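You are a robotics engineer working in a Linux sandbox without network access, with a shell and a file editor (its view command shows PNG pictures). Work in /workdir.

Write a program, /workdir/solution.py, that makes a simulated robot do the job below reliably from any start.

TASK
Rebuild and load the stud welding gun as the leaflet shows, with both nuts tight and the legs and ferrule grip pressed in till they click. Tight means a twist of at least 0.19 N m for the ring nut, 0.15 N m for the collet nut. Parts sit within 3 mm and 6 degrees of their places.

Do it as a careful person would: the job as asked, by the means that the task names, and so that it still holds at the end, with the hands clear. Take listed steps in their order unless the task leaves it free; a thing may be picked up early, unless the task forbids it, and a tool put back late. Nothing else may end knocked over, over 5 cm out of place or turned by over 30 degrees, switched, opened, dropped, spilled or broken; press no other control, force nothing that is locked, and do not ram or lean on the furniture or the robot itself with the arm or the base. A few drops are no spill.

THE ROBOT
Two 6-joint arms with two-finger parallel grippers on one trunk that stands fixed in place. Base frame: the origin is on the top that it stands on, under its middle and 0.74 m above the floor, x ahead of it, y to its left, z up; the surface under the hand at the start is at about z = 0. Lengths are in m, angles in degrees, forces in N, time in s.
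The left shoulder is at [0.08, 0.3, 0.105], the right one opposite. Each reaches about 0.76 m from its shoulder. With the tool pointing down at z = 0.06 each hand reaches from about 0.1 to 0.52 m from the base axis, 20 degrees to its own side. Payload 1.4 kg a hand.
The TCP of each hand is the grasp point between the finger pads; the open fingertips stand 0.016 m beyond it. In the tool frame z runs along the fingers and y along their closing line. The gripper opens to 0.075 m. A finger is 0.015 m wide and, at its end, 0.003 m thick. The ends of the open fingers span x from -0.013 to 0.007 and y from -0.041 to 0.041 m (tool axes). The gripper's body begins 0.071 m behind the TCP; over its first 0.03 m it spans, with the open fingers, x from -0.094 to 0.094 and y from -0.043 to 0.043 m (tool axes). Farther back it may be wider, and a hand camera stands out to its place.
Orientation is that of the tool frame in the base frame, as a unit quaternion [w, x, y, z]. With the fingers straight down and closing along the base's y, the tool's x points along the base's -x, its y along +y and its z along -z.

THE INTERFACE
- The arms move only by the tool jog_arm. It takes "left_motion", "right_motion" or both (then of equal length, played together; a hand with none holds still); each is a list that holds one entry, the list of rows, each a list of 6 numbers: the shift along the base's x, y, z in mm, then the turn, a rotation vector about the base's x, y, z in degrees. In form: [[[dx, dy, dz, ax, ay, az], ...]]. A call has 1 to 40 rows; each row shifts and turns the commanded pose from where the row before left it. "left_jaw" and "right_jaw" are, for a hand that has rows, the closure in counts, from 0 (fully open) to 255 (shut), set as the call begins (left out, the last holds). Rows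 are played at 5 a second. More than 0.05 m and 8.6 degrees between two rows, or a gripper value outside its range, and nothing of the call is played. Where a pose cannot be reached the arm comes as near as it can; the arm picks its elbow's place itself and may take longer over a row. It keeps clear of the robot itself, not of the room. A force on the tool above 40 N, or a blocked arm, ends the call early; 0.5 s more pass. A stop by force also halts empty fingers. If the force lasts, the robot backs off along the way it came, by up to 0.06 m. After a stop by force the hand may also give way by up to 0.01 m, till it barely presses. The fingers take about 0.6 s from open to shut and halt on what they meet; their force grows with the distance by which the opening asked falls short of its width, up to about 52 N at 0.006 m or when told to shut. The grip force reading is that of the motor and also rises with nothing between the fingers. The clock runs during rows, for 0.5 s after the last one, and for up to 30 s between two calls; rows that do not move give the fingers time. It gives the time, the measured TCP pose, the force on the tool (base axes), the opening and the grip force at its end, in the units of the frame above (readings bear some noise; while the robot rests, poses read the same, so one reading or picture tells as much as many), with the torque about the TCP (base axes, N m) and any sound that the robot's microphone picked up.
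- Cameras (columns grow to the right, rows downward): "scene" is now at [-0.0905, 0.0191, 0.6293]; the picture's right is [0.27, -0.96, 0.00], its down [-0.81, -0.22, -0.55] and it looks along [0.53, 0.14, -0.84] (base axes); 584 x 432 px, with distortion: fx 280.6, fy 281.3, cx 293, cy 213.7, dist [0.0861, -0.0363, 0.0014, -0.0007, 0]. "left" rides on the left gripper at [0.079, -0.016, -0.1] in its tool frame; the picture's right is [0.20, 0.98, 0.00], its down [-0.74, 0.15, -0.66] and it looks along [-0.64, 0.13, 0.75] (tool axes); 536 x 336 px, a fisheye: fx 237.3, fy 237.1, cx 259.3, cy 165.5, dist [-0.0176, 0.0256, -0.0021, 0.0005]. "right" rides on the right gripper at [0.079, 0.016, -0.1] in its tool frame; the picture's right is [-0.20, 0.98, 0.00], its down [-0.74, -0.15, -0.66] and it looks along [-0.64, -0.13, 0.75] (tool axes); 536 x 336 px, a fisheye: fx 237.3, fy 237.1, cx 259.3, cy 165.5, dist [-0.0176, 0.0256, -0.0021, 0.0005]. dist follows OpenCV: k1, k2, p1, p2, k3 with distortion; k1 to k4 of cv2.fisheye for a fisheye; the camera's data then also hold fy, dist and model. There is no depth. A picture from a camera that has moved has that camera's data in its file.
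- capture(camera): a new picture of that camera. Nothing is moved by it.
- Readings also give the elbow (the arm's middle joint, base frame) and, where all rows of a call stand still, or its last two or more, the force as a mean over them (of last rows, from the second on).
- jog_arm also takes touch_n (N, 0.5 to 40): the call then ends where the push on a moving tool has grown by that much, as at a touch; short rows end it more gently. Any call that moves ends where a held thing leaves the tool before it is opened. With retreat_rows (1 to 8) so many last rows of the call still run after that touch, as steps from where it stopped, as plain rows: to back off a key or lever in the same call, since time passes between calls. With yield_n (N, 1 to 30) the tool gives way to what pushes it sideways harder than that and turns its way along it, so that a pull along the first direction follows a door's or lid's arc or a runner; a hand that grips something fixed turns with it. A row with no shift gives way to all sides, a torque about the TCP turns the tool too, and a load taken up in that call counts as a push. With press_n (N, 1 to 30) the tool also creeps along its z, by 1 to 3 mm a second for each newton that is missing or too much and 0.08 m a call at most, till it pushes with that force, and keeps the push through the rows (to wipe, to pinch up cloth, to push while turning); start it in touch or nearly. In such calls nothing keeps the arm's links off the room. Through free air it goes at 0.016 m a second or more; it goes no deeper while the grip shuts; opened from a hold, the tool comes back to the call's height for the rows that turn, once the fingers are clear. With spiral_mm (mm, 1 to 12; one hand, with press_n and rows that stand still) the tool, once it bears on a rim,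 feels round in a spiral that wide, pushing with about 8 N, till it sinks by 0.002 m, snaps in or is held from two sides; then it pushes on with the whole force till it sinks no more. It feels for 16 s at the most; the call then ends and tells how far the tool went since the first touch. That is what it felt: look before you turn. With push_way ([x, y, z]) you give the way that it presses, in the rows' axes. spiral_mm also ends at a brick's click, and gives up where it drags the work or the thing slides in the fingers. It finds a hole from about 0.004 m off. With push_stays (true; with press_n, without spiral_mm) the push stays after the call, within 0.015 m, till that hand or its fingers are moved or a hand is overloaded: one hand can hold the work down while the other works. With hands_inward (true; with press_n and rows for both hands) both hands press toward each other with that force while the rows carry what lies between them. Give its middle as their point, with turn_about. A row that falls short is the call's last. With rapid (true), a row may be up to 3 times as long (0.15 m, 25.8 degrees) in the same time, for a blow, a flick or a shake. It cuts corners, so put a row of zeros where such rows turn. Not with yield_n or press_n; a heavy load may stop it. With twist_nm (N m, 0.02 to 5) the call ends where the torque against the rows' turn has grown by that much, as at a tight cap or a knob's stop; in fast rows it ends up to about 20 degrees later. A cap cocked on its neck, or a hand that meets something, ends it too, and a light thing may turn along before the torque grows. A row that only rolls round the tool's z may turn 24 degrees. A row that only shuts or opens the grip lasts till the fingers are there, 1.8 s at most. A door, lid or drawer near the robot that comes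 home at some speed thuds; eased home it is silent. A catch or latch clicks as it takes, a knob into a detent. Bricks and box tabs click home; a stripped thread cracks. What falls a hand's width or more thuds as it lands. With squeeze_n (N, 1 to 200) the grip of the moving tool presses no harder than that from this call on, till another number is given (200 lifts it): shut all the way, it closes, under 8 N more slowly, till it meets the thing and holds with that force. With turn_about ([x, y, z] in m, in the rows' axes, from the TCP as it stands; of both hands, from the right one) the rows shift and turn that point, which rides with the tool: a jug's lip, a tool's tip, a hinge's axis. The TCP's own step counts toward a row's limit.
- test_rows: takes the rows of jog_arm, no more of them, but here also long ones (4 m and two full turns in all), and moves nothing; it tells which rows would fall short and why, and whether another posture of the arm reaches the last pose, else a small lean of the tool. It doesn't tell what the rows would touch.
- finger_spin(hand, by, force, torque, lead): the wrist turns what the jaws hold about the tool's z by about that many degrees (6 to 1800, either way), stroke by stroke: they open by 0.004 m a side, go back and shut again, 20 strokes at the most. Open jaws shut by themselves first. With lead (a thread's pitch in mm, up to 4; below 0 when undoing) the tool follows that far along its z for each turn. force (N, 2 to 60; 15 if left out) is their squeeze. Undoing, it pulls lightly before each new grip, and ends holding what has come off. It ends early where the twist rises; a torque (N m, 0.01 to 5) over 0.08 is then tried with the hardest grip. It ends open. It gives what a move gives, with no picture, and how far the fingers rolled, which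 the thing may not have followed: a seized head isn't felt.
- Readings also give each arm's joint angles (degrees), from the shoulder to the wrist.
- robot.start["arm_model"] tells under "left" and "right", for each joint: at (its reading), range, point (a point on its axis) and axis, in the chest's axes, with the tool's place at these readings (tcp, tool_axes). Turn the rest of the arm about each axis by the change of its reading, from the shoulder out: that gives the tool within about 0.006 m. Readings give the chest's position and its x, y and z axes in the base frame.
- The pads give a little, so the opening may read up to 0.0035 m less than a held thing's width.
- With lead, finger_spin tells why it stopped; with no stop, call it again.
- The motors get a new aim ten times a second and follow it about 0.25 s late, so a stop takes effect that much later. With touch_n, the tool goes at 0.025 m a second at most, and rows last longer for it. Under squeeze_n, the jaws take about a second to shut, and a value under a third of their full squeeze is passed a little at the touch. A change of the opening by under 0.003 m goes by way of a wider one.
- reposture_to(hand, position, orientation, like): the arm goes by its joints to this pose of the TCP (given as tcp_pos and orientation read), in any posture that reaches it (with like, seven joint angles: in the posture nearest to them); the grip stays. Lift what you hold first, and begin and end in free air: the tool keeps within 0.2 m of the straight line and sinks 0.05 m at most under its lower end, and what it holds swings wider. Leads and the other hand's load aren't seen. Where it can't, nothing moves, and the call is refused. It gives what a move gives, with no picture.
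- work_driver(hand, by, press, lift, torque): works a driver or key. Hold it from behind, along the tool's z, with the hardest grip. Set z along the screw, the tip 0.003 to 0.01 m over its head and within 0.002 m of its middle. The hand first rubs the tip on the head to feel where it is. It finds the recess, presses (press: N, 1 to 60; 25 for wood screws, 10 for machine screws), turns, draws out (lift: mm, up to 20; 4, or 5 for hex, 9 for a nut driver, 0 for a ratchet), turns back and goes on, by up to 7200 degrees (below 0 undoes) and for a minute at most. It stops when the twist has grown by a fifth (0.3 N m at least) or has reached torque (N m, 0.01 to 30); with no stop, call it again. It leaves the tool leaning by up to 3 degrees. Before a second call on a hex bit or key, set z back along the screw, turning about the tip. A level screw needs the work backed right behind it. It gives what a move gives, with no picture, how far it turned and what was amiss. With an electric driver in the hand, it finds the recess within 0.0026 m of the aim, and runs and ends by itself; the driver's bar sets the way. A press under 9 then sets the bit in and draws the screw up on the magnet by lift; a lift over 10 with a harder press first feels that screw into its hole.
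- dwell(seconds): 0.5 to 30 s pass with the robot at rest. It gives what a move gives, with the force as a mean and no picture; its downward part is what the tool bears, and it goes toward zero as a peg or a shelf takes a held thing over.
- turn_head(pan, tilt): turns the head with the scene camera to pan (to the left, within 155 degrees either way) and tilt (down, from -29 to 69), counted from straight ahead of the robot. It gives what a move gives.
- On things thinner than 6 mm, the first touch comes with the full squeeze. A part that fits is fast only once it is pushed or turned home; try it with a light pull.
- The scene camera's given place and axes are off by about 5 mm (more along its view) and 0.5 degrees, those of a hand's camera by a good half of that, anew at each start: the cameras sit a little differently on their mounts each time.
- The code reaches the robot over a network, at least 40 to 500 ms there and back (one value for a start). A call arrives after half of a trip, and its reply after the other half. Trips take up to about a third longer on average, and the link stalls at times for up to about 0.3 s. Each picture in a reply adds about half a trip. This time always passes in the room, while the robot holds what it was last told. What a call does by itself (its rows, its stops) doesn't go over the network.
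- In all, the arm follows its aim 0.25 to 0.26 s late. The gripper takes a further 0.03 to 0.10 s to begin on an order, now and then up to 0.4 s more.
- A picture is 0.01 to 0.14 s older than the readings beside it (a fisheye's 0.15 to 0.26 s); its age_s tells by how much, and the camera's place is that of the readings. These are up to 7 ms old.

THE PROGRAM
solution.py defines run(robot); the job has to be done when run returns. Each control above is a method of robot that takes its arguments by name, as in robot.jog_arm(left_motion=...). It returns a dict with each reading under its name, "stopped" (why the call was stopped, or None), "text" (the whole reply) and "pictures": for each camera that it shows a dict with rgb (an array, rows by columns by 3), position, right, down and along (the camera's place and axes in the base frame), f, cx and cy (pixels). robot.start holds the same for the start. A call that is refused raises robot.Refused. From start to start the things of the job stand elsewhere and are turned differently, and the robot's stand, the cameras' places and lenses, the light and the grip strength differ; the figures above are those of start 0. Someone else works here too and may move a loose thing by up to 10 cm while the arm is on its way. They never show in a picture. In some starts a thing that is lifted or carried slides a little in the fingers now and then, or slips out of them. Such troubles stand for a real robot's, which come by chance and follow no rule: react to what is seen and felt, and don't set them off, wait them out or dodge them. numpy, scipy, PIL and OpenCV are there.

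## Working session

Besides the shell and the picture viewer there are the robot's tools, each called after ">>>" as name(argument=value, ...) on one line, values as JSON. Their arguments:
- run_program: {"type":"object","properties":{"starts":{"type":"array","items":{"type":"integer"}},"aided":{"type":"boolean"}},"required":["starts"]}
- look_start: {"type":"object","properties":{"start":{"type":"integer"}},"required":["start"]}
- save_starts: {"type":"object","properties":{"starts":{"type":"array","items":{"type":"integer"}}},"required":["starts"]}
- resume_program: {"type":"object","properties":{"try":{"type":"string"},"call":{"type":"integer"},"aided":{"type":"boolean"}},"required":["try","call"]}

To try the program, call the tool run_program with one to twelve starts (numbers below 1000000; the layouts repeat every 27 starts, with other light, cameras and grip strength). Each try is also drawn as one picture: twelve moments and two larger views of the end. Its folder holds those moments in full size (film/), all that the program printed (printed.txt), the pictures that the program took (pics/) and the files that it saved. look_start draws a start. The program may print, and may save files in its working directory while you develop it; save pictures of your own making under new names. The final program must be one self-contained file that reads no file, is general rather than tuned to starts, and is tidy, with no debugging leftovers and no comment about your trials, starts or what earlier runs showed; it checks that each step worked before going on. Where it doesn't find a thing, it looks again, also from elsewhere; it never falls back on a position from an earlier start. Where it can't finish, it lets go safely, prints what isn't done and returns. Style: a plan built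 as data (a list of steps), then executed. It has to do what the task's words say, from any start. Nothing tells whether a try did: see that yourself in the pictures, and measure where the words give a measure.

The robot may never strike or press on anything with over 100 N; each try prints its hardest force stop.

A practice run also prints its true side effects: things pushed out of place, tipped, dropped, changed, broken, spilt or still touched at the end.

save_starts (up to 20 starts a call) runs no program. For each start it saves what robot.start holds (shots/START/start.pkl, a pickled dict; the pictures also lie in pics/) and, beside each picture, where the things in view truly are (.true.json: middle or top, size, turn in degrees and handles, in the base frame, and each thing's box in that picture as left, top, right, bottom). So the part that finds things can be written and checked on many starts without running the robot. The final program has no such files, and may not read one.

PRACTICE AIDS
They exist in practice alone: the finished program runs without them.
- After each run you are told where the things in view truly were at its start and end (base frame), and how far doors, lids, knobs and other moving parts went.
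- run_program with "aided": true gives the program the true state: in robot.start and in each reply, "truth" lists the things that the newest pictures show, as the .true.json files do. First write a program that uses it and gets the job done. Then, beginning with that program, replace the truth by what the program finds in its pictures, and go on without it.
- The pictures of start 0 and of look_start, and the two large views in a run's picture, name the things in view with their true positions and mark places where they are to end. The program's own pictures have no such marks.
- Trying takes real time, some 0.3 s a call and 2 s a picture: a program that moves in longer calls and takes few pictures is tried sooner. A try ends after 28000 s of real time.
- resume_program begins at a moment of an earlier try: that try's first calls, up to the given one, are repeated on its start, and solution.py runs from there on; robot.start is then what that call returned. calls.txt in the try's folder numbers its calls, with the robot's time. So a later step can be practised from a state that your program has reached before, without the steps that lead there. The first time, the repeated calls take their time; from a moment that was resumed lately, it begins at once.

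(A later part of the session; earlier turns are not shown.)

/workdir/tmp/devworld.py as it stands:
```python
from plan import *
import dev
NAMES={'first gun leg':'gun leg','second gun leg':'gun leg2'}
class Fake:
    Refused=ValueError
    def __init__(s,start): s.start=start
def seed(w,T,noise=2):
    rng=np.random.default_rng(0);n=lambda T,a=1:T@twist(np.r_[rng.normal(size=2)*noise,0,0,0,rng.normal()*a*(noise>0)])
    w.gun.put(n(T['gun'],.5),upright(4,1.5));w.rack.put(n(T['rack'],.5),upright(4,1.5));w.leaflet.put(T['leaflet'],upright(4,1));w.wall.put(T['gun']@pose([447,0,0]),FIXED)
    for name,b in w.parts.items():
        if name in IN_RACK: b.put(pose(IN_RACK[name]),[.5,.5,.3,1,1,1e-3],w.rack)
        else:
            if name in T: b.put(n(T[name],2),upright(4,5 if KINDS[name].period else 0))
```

>>> run_program(starts=[124,110,114,117,120,127,131,133], aided=true)

```text
start 124: the program ran to its end; ended at 441 s after 157 calls; force stops 0; side effects: none; picture: runs/035_start124/film.png
truly, at the start (base frame, m): plunge spring middle [0.228, 0.234, 0.011], turned 93.0 degrees; gun piston middle [0.068, -0.144, 0.029], turned -18.0 degrees; dust bellows middle [0.365, -0.066, 0.011], turned 15.0 degrees; stud collet middle [0.343, -0.248, 0.019], turned -88.0 degrees; long weld stud middle [0.33, -0.395, 0.029], turned -90.0 degrees; foot plate middle [0.06, -0.472, 0.006], turned 49.0 degrees; ceramic ferrule middle [0.124, -0.224, 0.008], turned 75.0 degrees; ring nut middle [0.292, -0.008, 0.008], turned -87.0 degrees; collet nut middle [0.156, -0.146, 0.008], turned 90.0 degrees; gun leg middle [0.33, -0.445, 0.063], turned -90.0 degrees; gun leg middle [0.33, -0.495, 0.063], turned -90.0 degrees; ferrule grip middle [0.392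, -0.553, 0.01], turned -39.0 degrees; leaflet middle [0.518, 0.097, 0.133], turned -91.0 degrees
truly, at the end (base frame, m): plunge spring middle [0.182, 0.265, 0.011], turned 89.0 degrees; gun piston middle [0.068, -0.144, 0.029], turned -18.0 degrees; dust bellows middle [0.365, -0.066, 0.011], turned 15.0 degrees; stud collet middle [0.343, -0.248, 0.019], turned -88.0 degrees; long weld stud middle [0.33, -0.395, 0.029], turned -90.0 degrees; foot plate middle [0.06, -0.472, 0.006], turned 49.0 degrees; ceramic ferrule middle [0.124, -0.224, 0.008], turned 75.0 degrees; ring nut middle [0.292, -0.008, 0.008], turned -87.0 degrees; collet nut middle [0.156, -0.146, 0.008], turned 90.0 degrees; gun leg middle [0.33, -0.445, 0.063], turned -90.0 degrees; gun leg middle [0.33, -0.495, 0.063], turned -90.0 degrees; ferrule grip middle [0.392, -0.553, 0.01], turned -39.0 degrees
 |survey t0 c18 |spring t58
  !! c22 i10 the plunge spring is not where it was @ fetch take must_be_there [230 234   0] true (183,267 z0-22 t0 y89) [! 28  row 36 (row 36: the arm can't take that pose from this posture; short by 0.02 m and 6.0 de]
  !! c29 i12 the left arm was stopped @ park travel must_follow [185 283   0] true (183,267 z0-22 t0 y89)
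  !! c47 i15 the plunge spring is not between the fingers @ take close_on check_width [182 285   0] true (182,265 z0-22 t0 y89)
  !! c72 i22 the plunge spring is not between the fingers @ take close_on check_width [184 294   0] true (182,265 z0-22 t0 y89)
  !! c89 i25 the plunge spring is not between the fingers @ take close_on check_width [178 294   0] true (182,265 z0-22 t0 y89)
  !! c109 i28 the plunge spring is not between the fingers @ take close_on check_width [178 292   0] true (182,265 z0-22 t0 y89)
  !! c138 i35 the plunge spring is not between the fingers @ take close_on check_width [180 292   0] true (182,265 z0-22 t0 y89)
  !! c155 i38 the plunge spring is not between the fingers @ take close_on check_width [179 296   0] true (182,265 z0-22 t0 y89)
Not done: fitting the plunge spring, fitting the gun piston, fitting the ring nut, tightening the ring nut, fitting the dust bellows, fitting the stud collet, fitting the collet nut, tightening the collet nut, fitting the long weld stud, fitting the first gun leg, fitting the second gun leg, fitting the foot plate, fitting the ferrule grip, fitting the ceramic ferrule.
real 253 s cpu 33 s

start 110: the program ran to its end; ended at 1246 s after 675 calls; force stops 0; side effects: none; picture: runs/035_start110/film.png
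truly, at the start (base frame, m): plunge spring middle [0.215, 0.133, 0.011], turned 40.0 degrees; gun piston middle [0.524, 0.086, 0.029], turned -78.0 degrees; dust bellows middle [0.237, -0.08, 0.011], turned 41.0 degrees; stud collet middle [0.336, 0.087, 0.019], turned 54.0 degrees; long weld stud middle [0.38, -0.245, 0.029], turned -90.0 degrees; foot plate middle [0.286, -0.2, 0.006], turned 107.0 degrees; ceramic ferrule middle [0.424, -0.169, 0.008], turned 51.0 degrees; ring nut middle [0.249, 0.261, 0.008], turned -166.0 degrees; collet nut middle [0.148, 0.232, 0.008], turned 2.0 degrees; gun leg middle [0.38, -0.295, 0.063], turned -90.0 degrees; gun leg middle [0.38, -0.345, 0.063], turned -90.0 degrees; ferrule grip middle [0.357, -0.455, 0.01], turned 87.0 degrees; leaflet middle [0.478, 0.379, 0.133], turned -102.0 degrees
truly, at the end (base frame, m): gun piston middle [0.33, 0.0, 0.141], turned -90.0 degrees; dust bellows middle [0.329, 0.0, 0.142], turned 92.0 degrees; stud collet middle [0.33, 0.0, 0.173], turned 106.0 degrees; long weld stud middle [0.33, 0.0, 0.198], turned -1.0 degrees; foot plate middle [0.33, 0.0, 0.2], turned 91.0 degrees; ceramic ferrule middle [0.424, -0.169, 0.008], turned 51.0 degrees; ring nut middle [0.33, 0.0, 0.123], turned 114.0 degrees; collet nut middle [0.33, 0.0, 0.166], turned -137.0 degrees; gun leg middle [0.33, 0.046, 0.149], turned -60.0 degrees; gun leg middle [0.33, -0.046, 0.149], turned 0.0 degrees; ferrule grip middle [0.33, 0.0, 0.205], turned 175.0 degrees; leaflet middle [0.478, 0.379, 0.133], turned -102.0 degrees
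 |survey t0 c15 |spring t48 d=113.9 |piston t101 SLID [ -7   0 -14   0  -3  -2] d=112.9 |nut t143 d=119.2 |nut t185 1080 0.60 |bellows t323 170:170/165 d=132.2 |collet t381 d=154.0 |nut t425 179:179/178/178 179:179/178/170 d=160.5 |nut t561 1085 0.59 |stud t704 192:192/182 d=172.9 |leg t755 114:116/101 d=90.9c |leg t811 114:115/106 d=89.4c |plate t867 d=194.1 |grip t921 d=194.9c [! 553  pop]
  !! c557 i161 the ferrule grip did not click @ carry_out do run [328  -2 196] true (329,0 z196-216 t0 y166) d=194.5c |ferrule t984
  !! c578 i168 the ceramic ferrule is not where it was @ fetch take must_be_there [ -62 -292    0] true (424,-169 z0-16 t0 y51)
  !! c589 i172 the ceramic ferrule is not where it was @ fetch take must_be_there [ 419 -170    0] true (424,-169 z0-16 t0 y51)
  !! c599 i175 the ceramic ferrule is not where it was @ fetch take must_be_there [ 418 -171    0] true (424,-169 z0-16 t0 y51)
  !! c617 i182 the ceramic ferrule is not where it was @ fetch take must_be_there [ 418 -171    0] true (424,-169 z0-16 t0 y51)
  !! c633 i188 the ceramic ferrule is not where it was @ fetch take must_be_there [ 418 -171    0] true (424,-169 z0-16 t0 y51)
  !! c643 i191 the ceramic ferrule is not where it was @ fetch take must_be_there [ 418 -171    0] true (424,-169 z0-16 t0 y51)
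  !! c661 i198 the ceramic ferrule is not where it was @ fetch take must_be_there [ 419 -172    0] true (424,-169 z0-16 t0 y51)
  !! c673 i201 the ceramic ferrule is not where it was @ fetch take must_be_there [ 418 -171    0] true (424,-169 z0-16 t0 y51)
Not done: fitting the ceramic ferrule.
real 901 s cpu 126 s

start 114: the program ran to its end; ended at 934 s after 538 calls; force stops 0; side effects: none; picture: runs/035_start114/film.png
truly, at the start (base frame, m): plunge spring middle [0.35, 0.269, 0.011], turned 132.0 degrees; gun piston middle [0.306, 0.285, 0.029], turned -148.0 degrees; dust bellows middle [0.191, 0.169, 0.011], turned -109.0 degrees; stud collet middle [0.248, -0.117, 0.019], turned -8.0 degrees; long weld stud middle [0.38, -0.145, 0.029], turned -90.0 degrees; foot plate middle [0.476, -0.176, 0.006], turned -127.0 degrees; ceramic ferrule middle [0.331, -0.252, 0.008], turned 65.0 degrees; ring nut middle [0.171, 0.037, 0.008], turned 31.0 degrees; collet nut middle [0.254, 0.239, 0.008], turned 78.0 degrees; gun leg middle [0.38, -0.195, 0.063], turned -90.0 degrees; gun leg middle [0.38, -0.245, 0.063], turned -90.0 degrees; ferrule grip middle [0.257, -0.071, 0.01], turned -126.0 degrees; leaflet middle [0.61, 0.311, 0.133], turned -98.0 degrees
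truly, at the end (base frame, m): dust bellows middle [0.33, 0.1, 0.142], turned -50.0 degrees; stud collet middle [0.33, 0.1, 0.173], turned 30.0 degrees; foot plate middle [0.33, 0.1, 0.2], turned -90.0 degrees; ceramic ferrule middle [0.33, 0.1, 0.214], turned 124.0 degrees; ring nut middle [0.33, 0.1, 0.123], turned 51.0 degrees; collet nut middle [0.33, 0.1, 0.166], turned 91.0 degrees; gun leg middle [0.33, 0.146, 0.149], turned -102.0 degrees; gun leg middle [0.33, 0.054, 0.149], turned -30.0 degrees; ferrule grip middle [0.33, 0.1, 0.205], turned -129.0 degrees
 |survey t0 c15 |spring t49 d=113.4 |piston t90 d=111.3 |nut t126 d=119.0 |nut t173 1082 0.52 |bellows t299 d=130.8 |collet t344 d=153.6 |nut t388 d=160.6 |nut t426 1090 0.37 |stud t578 d=172.3 |leg t621 114:114/109 d=88.2c |leg t686 114:115/114/115 114:115 d=90.3c |plate t763 d=195.1 |grip t808 SLID [ 3  0 -2  0  7  0] d=192.1 seat [ 0.  -0.3  1.8 -0.  -0.1]
  !! c487 i144 the ferrule grip did not click @ carry_out do run [333  96 197] true (330,100 z196-216 t0 y-130) SLID [ 1  0 -2  0  8  0] d=193.0c |ferrule t880 d=204.7
The gun is rebuilt and loaded.
real 704 s cpu 86 s

start 117: the program ran to its end; ended at 874 s after 510 calls; force stops 0; side effects: none; picture: runs/035_start117/film.png
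truly, at the start (base frame, m): plunge spring middle [0.129, 0.128, 0.011], turned 76.0 degrees; gun piston middle [0.267, 0.245, 0.029], turned -37.0 degrees; dust bellows middle [0.229, 0.418, 0.011], turned 46.0 degrees; stud collet middle [0.442, 0.122, 0.019], turned -150.0 degrees; long weld stud middle [0.33, -0.095, 0.029], turned -90.0 degrees; foot plate middle [0.159, 0.001, 0.006], turned 26.0 degrees; ceramic ferrule middle [0.076, -0.127, 0.008], turned -75.0 degrees; ring nut middle [0.189, 0.295, 0.008], turned 90.0 degrees; collet nut middle [0.284, 0.361, 0.008], turned 6.0 degrees; gun leg middle [0.33, -0.145, 0.063], turned -90.0 degrees; gun leg middle [0.33, -0.195, 0.063], turned -90.0 degrees; ferrule grip middle [0.423, 0.05, 0.01], turned -131.0 degrees; leaflet middle [0.483, 0.527, 0.133], turned -92.0 degrees
truly, at the end (base frame, m): gun piston middle [0.28, 0.15, 0.141], turned -1.0 degrees; dust bellows middle [0.28, 0.15, 0.142], turned -66.0 degrees; stud collet middle [0.28, 0.15, 0.173], turned -171.0 degrees; long weld stud middle [0.28, 0.15, 0.198], turned -40.0 degrees; foot plate middle [0.28, 0.15, 0.2], turned 90.0 degrees; ceramic ferrule middle [0.28, 0.15, 0.214], turned 5.0 degrees; ring nut middle [0.28, 0.15, 0.123], turned -121.0 degrees; collet nut middle [0.28, 0.15, 0.166], turned 4.0 degrees; gun leg middle [0.28, 0.196, 0.149], turned -99.0 degrees; gun leg middle [0.28, 0.104, 0.149], turned -10.0 degrees; ferrule grip middle [0.28, 0.15, 0.205], turned 175.0 degrees; leaflet middle [0.483, 0.527, 0.133], turned -92.0 degrees
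 |survey t0 c15 |spring t49 d=114.7 |piston t91 d=111.1 |nut t127 d=119.4 |nut t181 1077 0.73 |bellows t307 d=130.9 |collet t356 d=153.2 |nut t394 d=161.1 |nut t436 1100 0.73 seat [-0.1 -0.7 -2.7 -0.6  0.6] |stud t577 d=172.7 |leg t620 d=88.8c |leg t667 d=85.3c |plate t715 d=195.0 |grip t765 d=194.9c |ferrule t810 SLID [-6  0  2  0 -2  0]/208 d=207.9
The gun is rebuilt and loaded.
real 665 s cpu 83 s

start 120: the program ran to its end; ended at 1176 s after 585 calls; force stops 0; side effects: none; picture: runs/035_start120/film.png
truly, at the start (base frame, m): plunge spring middle [0.174, 0.061, 0.011], turned -152.0 degrees; gun piston middle [0.351, 0.34, 0.029], turned 38.0 degrees; dust bellows middle [0.345, 0.426, 0.011], turned -18.0 degrees; stud collet middle [0.435, 0.096, 0.019], turned 156.0 degrees; long weld stud middle [0.38, -0.095, 0.029], turned -90.0 degrees; foot plate middle [0.287, -0.245, 0.006], turned 175.0 degrees; ceramic ferrule middle [0.292, 0.029, 0.008], turned 56.0 degrees; ring nut middle [0.245, 0.465, 0.008], turned 35.0 degrees; collet nut middle [0.189, 0.131, 0.008], turned 119.0 degrees; gun leg middle [0.38, -0.145, 0.063], turned -90.0 degrees; gun leg middle [0.38, -0.195, 0.063], turned -90.0 degrees; ferrule grip middle [0.523, 0.082, 0.01], turned 97.0 degrees; leaflet middle [0.636, 0.485, 0.133], turned -98.0 degrees
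truly, at the end (base frame, m): gun piston middle [0.33, 0.15, 0.141], turned -2.0 degrees; dust bellows middle [0.33, 0.15, 0.142], turned -67.0 degrees; stud collet middle [0.33, 0.15, 0.173], turned -150.0 degrees; long weld stud middle [0.33, 0.15, 0.198], turned -41.0 degrees; foot plate middle [0.329, 0.15, 0.2], turned -90.0 degrees; ceramic ferrule middle [0.292, 0.029, 0.008], turned 56.0 degrees; ring nut middle [0.33, 0.15, 0.123], turned -63.0 degrees; collet nut middle [0.33, 0.15, 0.166], turned 107.0 degrees; gun leg middle [0.33, 0.196, 0.149], turned -103.0 degrees; gun leg middle [0.33, 0.104, 0.149], turned -31.0 degrees; ferrule grip middle [0.329, 0.15, 0.205], turned 40.0 degrees
 |survey t0 c17 |spring t52 SLID [ -3   0   0   0 -12   0] d=115.3 |piston t103 d=111.6 |nut t147
  !! c75 i26 the ring nut has moved @ do fetch take [265 546   0] true (265,551 z0-16 t0 y32) d=118.5 |nut t200 1092 0.48 |bellows t318 d=130.4 |collet t367 d=153.9 |nut t405 d=160.3 |nut t446 1096 0.44 |stud t592 d=172.1 |leg t641 114:114/107 d=88.9c |leg t707 114:114 d=90.3c |plate t752
  !! c434 i126 the foot plate sticks above its seat @ run g go_down [332 146 238] true (332,147 z239-252 t1 y-91) d=194.4 |grip t828 205:205/198 d=195.6c |ferrule t895
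  !! c499 i145 the ceramic ferrule is not where it was @ fetch take must_be_there [291  29   0] true (292,29 z0-16 t0 y56)
  !! c508 i148 the ceramic ferrule is not where it was @ fetch take must_be_there [290  29   0] true (292,29 z0-16 t0 y56) [! 511  row 25 (row 25: the arm can't take that pose from this posture; short by 0.008 m and 1.0 d]
  !! c521 i151 the ceramic ferrule is not where it was @ fetch take must_be_there [289  29   0] true (292,29 z0-16 t0 y56)
  !! c536 i156 the ceramic ferrule is not where it was @ fetch take must_be_there [290  29   0] true (292,29 z0-16 t0 y56)
  !! c547 i159 the ceramic ferrule is not where it was @ fetch take must_be_there [289  29   0] true (292,29 z0-16 t0 y56)
  !! c557 i162 the ceramic ferrule is not where it was @ fetch take must_be_there [288  29   0] true (292,29 z0-16 t0 y56)
  !! c572 i167 the ceramic ferrule is not where it was @ fetch take must_be_there [288  29   0] true (292,29 z0-16 t0 y56)
  !! c582 i170 the ceramic ferrule is not where it was @ fetch take must_be_there [288  29   0] true (292,29 z0-16 t0 y56)
Not done: fitting the ceramic ferrule.
real 827 s cpu 108 s

start 127: the program ran to its end; ended at 905 s after 519 calls; force stops 0; side effects: none; picture: runs/035_start127/film.png
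truly, at the start (base frame, m): plunge spring middle [0.449, 0.043, 0.011], turned -155.0 degrees; gun piston middle [0.426, 0.259, 0.029], turned -36.0 degrees; dust bellows middle [0.161, 0.218, 0.011], turned -176.0 degrees; stud collet middle [0.295, -0.255, 0.019], turned 4.0 degrees; long weld stud middle [0.38, -0.145, 0.029], turned -90.0 degrees; foot plate middle [0.183, -0.092, 0.006], turned 61.0 degrees; ceramic ferrule middle [0.24, -0.313, 0.008], turned 31.0 degrees; ring nut middle [0.285, 0.269, 0.008], turned -57.0 degrees; collet nut middle [0.333, 0.4, 0.008], turned 55.0 degrees; gun leg middle [0.38, -0.195, 0.063], turned -90.0 degrees; gun leg middle [0.38, -0.245, 0.063], turned -90.0 degrees; ferrule grip middle [0.283, -0.083, 0.01], turned -143.0 degrees; leaflet middle [0.609, 0.332, 0.133], turned -99.0 degrees
truly, at the end (base frame, m): gun piston middle [0.33, 0.1, 0.141], turned -91.0 degrees; dust bellows middle [0.33, 0.1, 0.142], turned 114.0 degrees; stud collet middle [0.33, 0.099, 0.173], turned 95.0 degrees; long weld stud middle [0.33, 0.099, 0.198], turned -51.0 degrees; foot plate middle [0.329, 0.1, 0.2], turned 90.0 degrees; ceramic ferrule middle [0.33, 0.1, 0.214], turned 72.0 degrees; ring nut middle [0.33, 0.1, 0.123], turned -125.0 degrees; collet nut middle [0.33, 0.1, 0.166], turned -26.0 degrees; gun leg middle [0.33, 0.146, 0.149], turned -131.0 degrees; gun leg middle [0.33, 0.054, 0.149], turned -20.0 degrees; ferrule grip middle [0.329, 0.1, 0.205], turned -148.0 degrees
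 |survey t0 c15 |spring t45 d=114.9 |piston t85 d=111.0 |nut t119 d=118.7 |nut t162 1082 0.97 |bellows t278 170:170/170/160 d=130.9 |collet t358 d=154.0 |nut t396
  !! c218 i68 the collet nut has moved @ do fetch take [305 457   0] true (301,467 z0-16 t0 y56)
  !! c223 i69 the collet nut has moved @ do fetch take [297 473   0] true (301,467 z0-16 t0 y56) d=161.0 |nut t458 1089 0.71 |stud t599 d=172.2 |leg t639 d=89.4c |leg t690 d=88.7c |plate t734 d=195.0 |grip t782 d=195.0c |ferrule t828 SLID [-6  0  2  0 -1  0] d=209.4
The gun is rebuilt and loaded.
real 676 s cpu 83 s

start 131: the program ran to its end; ended at 1264 s after 576 calls; force stops 0; side effects: none; picture: runs/035_start131/film.png
truly, at the start (base frame, m): plunge spring middle [0.216, 0.12, 0.011], turned -43.0 degrees; gun piston middle [0.402, 0.468, 0.029], turned 138.0 degrees; dust bellows middle [0.263, 0.338, 0.011], turned 4.0 degrees; stud collet middle [0.292, 0.217, 0.019], turned 167.0 degrees; long weld stud middle [0.38, -0.145, 0.029], turned -90.0 degrees; foot plate middle [0.148, -0.116, 0.006], turned 113.0 degrees; ceramic ferrule middle [0.426, 0.005, 0.008], turned -157.0 degrees; ring nut middle [0.201, 0.361, 0.008], turned 81.0 degrees; collet nut middle [0.432, 0.286, 0.008], turned -43.0 degrees; gun leg middle [0.38, -0.195, 0.063], turned -90.0 degrees; gun leg middle [0.38, -0.245, 0.063], turned -90.0 degrees; ferrule grip middle [0.431, 0.141, 0.01], turned -84.0 degrees; leaflet middle [0.597, 0.431, 0.133], turned -91.0 degrees
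truly, at the end (base frame, m): gun piston middle [0.33, 0.1, 0.141], turned 89.0 degrees; dust bellows middle [0.33, 0.1, 0.142], turned -96.0 degrees; stud collet middle [0.33, 0.1, 0.173], turned 127.0 degrees; long weld stud middle [0.33, 0.1, 0.198], turned -50.0 degrees; foot plate middle [0.33, 0.1, 0.2], turned 90.0 degrees; ceramic ferrule middle [0.426, 0.005, 0.008], turned -157.0 degrees; ring nut middle [0.33, 0.1, 0.123], turned 102.0 degrees; collet nut middle [0.33, 0.1, 0.166], turned -70.0 degrees; gun leg middle [0.33, 0.146, 0.149], turned -123.0 degrees; gun leg middle [0.33, 0.054, 0.149], turned -30.0 degrees; ferrule grip middle [0.33, 0.1, 0.205], turned -39.0 degrees
 |survey t0 c15 |spring t52 SLID [-1  0 -2  0 -9  0] d=115.5 |piston t102 d=110.5 |nut t141 d=118.2 |nut t189 1081 0.56 |bellows t327 159:166/151 d=130.5 |collet t391 d=153.2 |nut t432 d=160.5 |nut t477 1095 0.79 |stud t633 d=172.1 |leg t681 SLID [-6  0 -2  0 -4  0] 114:114 d=89.2c |leg t738 114:115/103 d=89.2c |plate t803 d=195.3 |grip t857 d=194.2c |ferrule t905
  !! c473 i143 the ceramic ferrule is not where it was @ fetch take must_be_there [419   8   0] true (426,5 z0-16 t0 y-157)
  !! c482 i146 the ceramic ferrule is not where it was @ fetch take must_be_there [420   9   0] true (426,5 z0-16 t0 y-157)
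  !! c492 i149 the ceramic ferrule is not where it was @ fetch take must_be_there [419   9   0] true (426,5 z0-16 t0 y-157)
  !! c508 i154 the ceramic ferrule is not where it was @ fetch take must_be_there [-204 -439    0] true (426,5 z0-16 t0 y-157)
  !! c534 i165 the ceramic ferrule is not where it was @ fetch take must_be_there [419   8   0] true (426,5 z0-16 t0 y-157)
  !! c546 i168 the ceramic ferrule is not where it was @ fetch take must_be_there [419   9   0] true (426,5 z0-16 t0 y-157)
  !! c564 i175 the ceramic ferrule is not where it was @ fetch take must_be_there [419   9   0] true (426,5 z0-16 t0 y-157)
  !! c574 i178 the ceramic ferrule is not where it was @ fetch take must_be_there [419   8   0] true (426,5 z0-16 t0 y-157)
Not done: fitting the ceramic ferrule.
real 866 s cpu 114 s

start 133: the program ran to its end; ended at 1646 s after 860 calls; force stops 0; side effects: none; picture: runs/035_start133/film.png
truly, at the start (base frame, m): plunge spring middle [0.178, 0.034, 0.011], turned -83.0 degrees; gun piston middle [0.331, 0.173, 0.029], turned 167.0 degrees; dust bellows middle [0.339, 0.432, 0.011], turned -79.0 degrees; stud collet middle [0.42, -0.212, 0.019], turned 170.0 degrees; long weld stud middle [0.33, -0.195, 0.029], turned -90.0 degrees; foot plate middle [0.185, -0.226, 0.006], turned -39.0 degrees; ceramic ferrule middle [0.004, -0.188, 0.008], turned -159.0 degrees; ring nut middle [0.393, 0.088, 0.008], turned 114.0 degrees; collet nut middle [0.279, 0.237, 0.008], turned 22.0 degrees; gun leg middle [0.33, -0.245, 0.063], turned -90.0 degrees; gun leg middle [0.33, -0.295, 0.063], turned -90.0 degrees; ferrule grip middle [0.403, -0.016, 0.01], turned 1.0 degrees; leaflet middle [0.483, 0.388, 0.133], turned -91.0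 degrees
truly, at the end (base frame, m): gun piston middle [0.28, 0.05, 0.141], turned 89.0 degrees; dust bellows middle [0.28, 0.05, 0.142], turned -152.0 degrees; stud collet middle [0.28, 0.05, 0.173], turned -131.0 degrees; long weld stud middle [0.28, 0.05, 0.198], turned -71.0 degrees; foot plate middle [0.28, 0.05, 0.2], turned -90.0 degrees; ceramic ferrule middle [0.004, -0.188, 0.008], turned -159.0 degrees; ring nut middle [0.28, 0.05, 0.123], turned 153.0 degrees; collet nut middle [0.28, 0.05, 0.166], turned -51.0 degrees; gun leg middle [0.28, 0.096, 0.149], turned -91.0 degrees; gun leg middle [0.28, 0.004, 0.149], turned 10.0 degrees; ferrule grip middle [0.28, 0.05, 0.205], turned 0.0 degrees; leaflet middle [0.483, 0.388, 0.133], turned -91.0 degrees
125
  !! c110 i35 the gun piston does not go in @ do run enter [280  50 137] true (279,51 z138-198 t6 y132) 125:126/124/124 125:125/124/124 125:124
  !! c170 i51 the gun piston does not go in @ do run enter [280  50 138] true (279,52 z140-198 t2 y131) 125:125/124/124 125:125 SLID [-1  0  0 -1  8  3]/124/125 125:125
  !! c232 i67 the gun piston does not go in @ do run enter [279  49 136] true (279,50 z137-197 t6 y133) 125:124/125/124 125:125/124/124 125:125
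  !! c298 i85 the gun piston does not go in @ do run enter [281  49 139] true (280,51 z141-199 t1 y122) 125:126/125/125 125:125/125/125 125:124
  !! c360 i101 the gun piston does not go in @ do run enter [281  49 138] true (282,52 z140-198 t2 y92) d=110.5 |nut t653 d=119.2 |nut t706 335 no 0.05 604 no 0.06 1085 0.57 |bellows t862 d=131.5 |collet t913 d=153.7 |nut t955 d=160.8 |nut t1002 1095 no 0.11 1102 0.71 |stud t1163 d=172.4 |leg t1210 d=89.6c |leg t1266 d=89.5c |plate t1318 d=194.3 |grip t1362 d=194.8c |ferrule t1407 [! 777  row 18 (row 18: the arm would meet the robot's body; short by 0.004 m and 1.0 degrees)]
  !! c780 i219 the ceramic ferrule has moved @ do fetch take [  -5 -203    0] true (4,-188 z0-16 t0 y-159) [! 787  row 2 (row 2: the arm would meet the robot's body; short by 0.003 m and 0.0 degrees)] [! 789  row 1 (row 1: the arm would meet the robot's body; short by 0.007 m and 0.0 degrees)]
  !! c792 i221 the left arm was stopped @ take glide must_follow [  -2 -198    0] true (4,-188 z0-16 t0 y-159) [! 799  row 2 (row 2: the arm would meet the robot's body; short by 0.005 m and 1.0 degrees)] [! 803  row 5 (row 5: the arm would meet the robot's body; short by 0.006 m and 0.0 degrees)] [! 805  row 1 (row 1: the arm would meet the robot's body; short by 0.017 m and 1.0 degrees)]
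  !! c808 i222 the left arm was stopped @ take glide must_follow [  -1 -197    1] true (4,-188 z0-16 t0 y-159)
  !! c826 i226 no free way for the left arm @ take travel travel [  -1 -197    1] true (4,-188 z0-16 t0 y-159)
  !! c832 i226 no free way for the left arm @ take travel travel [  -1 -197    1] true (4,-188 z0-16 t0 y-159)
  !! c838 i226 no free way for the left arm @ take travel travel [  -1 -197    1] true (4,-188 z0-16 t0 y-159)
  !! c852 i230 no free way for the left arm @ take travel travel [  -1 -197    1] true (4,-188 z0-16 t0 y-159)
  !! c858 i230 no free way for the left arm @ take travel travel [  -1 -197    1] true (4,-188 z0-16 t0 y-159)
Not done: fitting the ceramic ferrule.
real 1151 s cpu 131 s
```

```bash
cd /workdir && ls && wc -l src/*.py && cat build.py && cat tmp/sol_dev.py && cat tmp/harness.py
```

```text
__pycache__
ba.py
build.py
cam.py
dev.py
kin.py
lib0.py
lib1.py
models.py
pics
py
runs
shots
solution.py
src
start0
tmp
view.py
   186 src/arm.py
   150 src/belief.py
   199 src/fitting.py
   119 src/fixtures.py
   488 src/geo.py
   136 src/grasps.py
   142 src/handling.py
    80 src/kinematics.py
    70 src/plan.py
   129 src/screwing.py
   194 src/search.py
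   154 src/sight.py
   129 src/space.py
   110 src/things.py
    80 src/travel.py
   108 src/world.py
  2474 total
import re,sys
ORDER='geo kinematics belief things arm sight space world grasps travel fixtures search handling fitting screwing plan'.split()
out=open('/workdir/src/head.txt').read()
for m in ORDER:
    s=open(f'/workdir/src/{m}.py').read()
    s=re.sub(r'^from \w+ import \*\n+','',s)
    out+=s.rstrip()+'\n\n\n'
open(sys.argv[1] if len(sys.argv)>1 else '/workdir/solution.py','w').write(out.rstrip()+'\n')
import sys
sys.path[:0]=['/workdir/tmp']
from harness import *
import plan,search,travel as tv,builtins
_carry=plan.carry_out;W={}
def say(text):
    e=sys.exc_info()[1]
    if e is None: return print('\n'+text)
    w=W['w'];n=STATE['tag'];dump(w,'trouble%d'%STATE['calls'])
    fr=traceback.extract_tb(e.__traceback__)
    p=w.parts.get(n)
    print('\n  !! c%d i%d'%(STATE['calls'],len(LOG)-1),e,'@',' '.join(f.name for f in fr[-3:]),*([p.position.round().astype(int),'true',brief(n)] if p else []),end='')
    if not isinstance(e,Trouble): print(traceback.format_exc()[-500:])
plan.print=say
def carry(w,step):
    W['w']=w;n=getattr(step,'name','survey');tag(n);print(' |%s t%d'%(n.split()[-1],STATE['t']),end='')
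    try: return _carry(w,step)
    finally:
        if n=='survey': print(' c%d'%STATE['calls'],*[p.name+' MISSING' for p in w.parts.values() if not p.found],end='')
plan.carry_out=carry
@guarded
def run(robot): plan.run(Spy(robot))
import sys,pickle,traceback,time,os
sys.path[:0]=['/workdir','/workdir/src','/workdir/tmp']
from devworld import *
import sight
np.set_printoptions(precision=2,suppress=True,linewidth=170)
LOG=[];STATE=dict(calls=0,tag='',truth=None,t=0)
class Spy:
    def __init__(s,robot): s._r=robot;s.Refused=robot.Refused;s.start=robot.start;STATE['truth']=robot.start.get('truth')
    def __getattr__(s,k):
        def f(**kw):
            STATE['calls']+=1;r=getattr(s._r,k)(**kw)
            if r.get('truth'): STATE['truth']=r['truth']
            STATE['t']=r.get('time_s',STATE['t'])
            extra={k:v for k,v in r.items() if not any(x in k for x in ('tcp_pos','orientation','_force','mean force','torque','_width','joint angles','elbow','chest','head pan','time_s','text','pictures','truth','stopped','joints allow','stops so far','taken','pictures taken'))}
            st=(r.get('stopped') or '').replace('; the commanded pose is now the measured one','').replace(' (the readings are from after the stop)','')
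            if (extra and list(extra.values())!=['snap']) or (st and 'torque grew' not in st): print(' [!',STATE['calls'],st,*[str(v)[:90] for v in extra.values()],end=']')
            return r
        return f
def hook(View):
    _init=View.__init__;_fit=View.fit;_find=View.find
    def init(s,world,name,picture):
        _init(s,world,name,picture)
        s.rec=dict(jpg=cv2.imencode('.png',picture.rgb,[cv2.IMWRITE_PNG_COMPRESSION,1])[1],data=(picture.given,picture.f,picture.c,picture.k,picture.fisheye),cam=name,tag=STATE['tag'],call=STATE['calls'],fits=[],t=STATE['t'],truth=STATE['truth'],
            joints={k:a.joints for k,a in world.arms.items()},width={k:a.width for k,a in world.arms.items()},view=s);LOG.append(s.rec)
        if len(LOG)>1: freeze(LOG[-2])
        if len(LOG)>8: LOG[-4].pop('view',None)
    def fit(s,shape,predicted,doubt,covers,tint=None):
        f=_fit(s,shape,predicted,doubt,covers,tint)
        if f is not None: s.rec['fits'].append((getattr(s,'who','fingers'),f.trust,f.outline.project(f.pose)[0].astype(np.float32),untwist(inv(predicted)@f.pose),f.pose))
        s.who='fingers';freeze(s.rec,True);return f
    def find(s,body,*a,**k): s.who=body.name;return _find(s,body,*a,**k)
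    View.__init__,View.fit,View.find=init,fit,find
def freeze(rec,keep=False):
    v=rec.get('view')
    if v is None: return
    if keep or 'camT' not in rec:
        rec['camT']=v.camera.pose;rec['mount']=v.camera.local;rec['poses']={b.name:b.pose for b in v.world.bodies if b.found};rec['wrists']={k:a.pose for k,a in v.world.arms.items()}
        rec['parents']={b.name:getattr(b.parent,'side',getattr(b.parent,'name',None)) for b in v.world.bodies if b.found}
hook(sight.View)
MOVES=[]
_follow=Arm.follow
def follow(s,path,push=0,free=True,**o):
    q0,a0,path=s.joints,s.aim,np.array(path);b,f=s.bias.copy(),s.friction.copy();r=_follow(s,path,push,free,**o)
    MOVES.append(dict(side=s.side,q0=q0,a0=a0,path=path,q1=s.joints,a1=s.aim,push=push,free=free,done=r,bias=b,friction=f,tag=STATE['tag'],call=STATE['calls'],width=s.width));return r
Arm.follow=follow
def layout(robot):
    T=truths(robot.start['truth']);L=pickle.load(open('/workdir/tmp/layouts.pkl','rb'))
    return min(L.values(),key=lambda l:sum(norm(l[k][:2,3]-T[k][:2,3]) for k in T if k in l and 'leg' not in k))
def seeded(robot):
    w=World(Spy(robot));seed(w,layout(robot))
    for v in w.first_views.values():
        for b in (w.gun,w.rack): v.measure(b)
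    return w
def truths(things):
    T={}
    for t in things:
        n=t['name']
        if n in T: n+='2'
        T[n]=pose([t['centre'][0]*1000,t['centre'][1]*1000,t['foot_top_z'][0]*1000],rot_z(t['yaw']))
    return T
def told(name):
    return [(t['centre'],t['foot_top_z'],t['tilt'],t['yaw']) for t in STATE['truth'] or [] if t['name'] in name]
def checkpoint(w,name,extra=None):
    r=w.rig.robot;w.rig.robot=None;fv=w.first_views;w.first_views=None;rep=w.rig.reply;w.rig.reply={k:v for k,v in rep.items() if k!='pictures'}
    pickle.dump((w,STATE['calls'],extra),open(f'cp_{name}.pkl','wb'));w.rig.robot=r;w.first_views=fv;print('== checkpoint',name,'call',STATE['calls'],'t',STATE['t'])
def restore(robot,path):
    w,STATE['calls'],extra=pickle.load(open(path,'rb'));w.rig.robot=Spy(robot);return w,extra
def guarded(f):
    def run(robot):
        t=time.time()
        try: f(robot)
        except Exception: print(traceback.format_exc()[-1200:])
        for r in LOG: freeze(r);r.pop('view',None)
        pickle.dump(MOVES,open('moves.pkl','wb'));pickle.dump(LOG,open('log.pkl','wb'));print('real %.0f s cpu %.0f s'%(time.time()-t,time.process_time()))
    return run
def tag(t): STATE['tag']=t
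import fitting,screwing,handling
def trace(cls,name,fmt):
    f=getattr(cls,name)
    def g(s,*a,**k):
        r=f(s,*a,**k);print(fmt(s,r,*a),end='');return r
    setattr(cls,name,g)
trace(Insertion,'go_straight',lambda s,r:' %g:%.0f'%(s.gate.height,s.height) if s.height>s.gate.height-1 else '')
trace(Insertion,'go_slanted',lambda s,r,*a:'/%.0f'%s.height)
trace(Insertion,'go_down',lambda s,r:' d=%.1f%s'%(s.height,'c' if s.world.rig.clicked else ''))
trace(Strokes,'wrench',lambda s,r:' %d%s %.2f'%(s.turned,'' if r else ' no',s.world.rig.reply[s.arm.side+'_ft_torque'][2]))
_seen=fitting.seen_seated
def seen(world,part,seat,*a):
    r=_seen(world,part,seat,*a);d=untwist(inv(seat)@part.local)
    if not r or norm(d[:2])>1.8 or abs(d[2])>1.6: print(' seat',d.round(1)[:5] if part.found else None,end='')
    return r
fitting.seen_seated=screwing.seen_seated=seen
_hold=handling.check_hold
def hold(view,part):
    T=part.local;_hold(view,part);d=untwist(inv(contact(part))@inv(T)@part.local@contact(part))
    if norm(d[:3])>4 or norm(d[3:5])>8: print(' SLID',d.round().astype(int),end='')
handling.check_hold=fitting.check_hold=hold
def brief(name):
    return ' '.join('(%d,%d z%d-%d t%d y%d)'%(c[0]*1000,c[1]*1000,z[0]*1000,z[1]*1000,t,y) for c,z,t,y in told([name.replace('first ','').replace('second ','')]))

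def dump(w,name):
    r,fv,rep=w.rig.robot,w.first_views,w.rig.reply;w.rig.robot=w.first_views=None;w.rig.reply={k:v for k,v in rep.items() if k!='pictures'}
    pickle.dump(w,open(name+'.pkl','wb'));w.rig.robot,w.first_views,w.rig.reply=r,fv,rep
```

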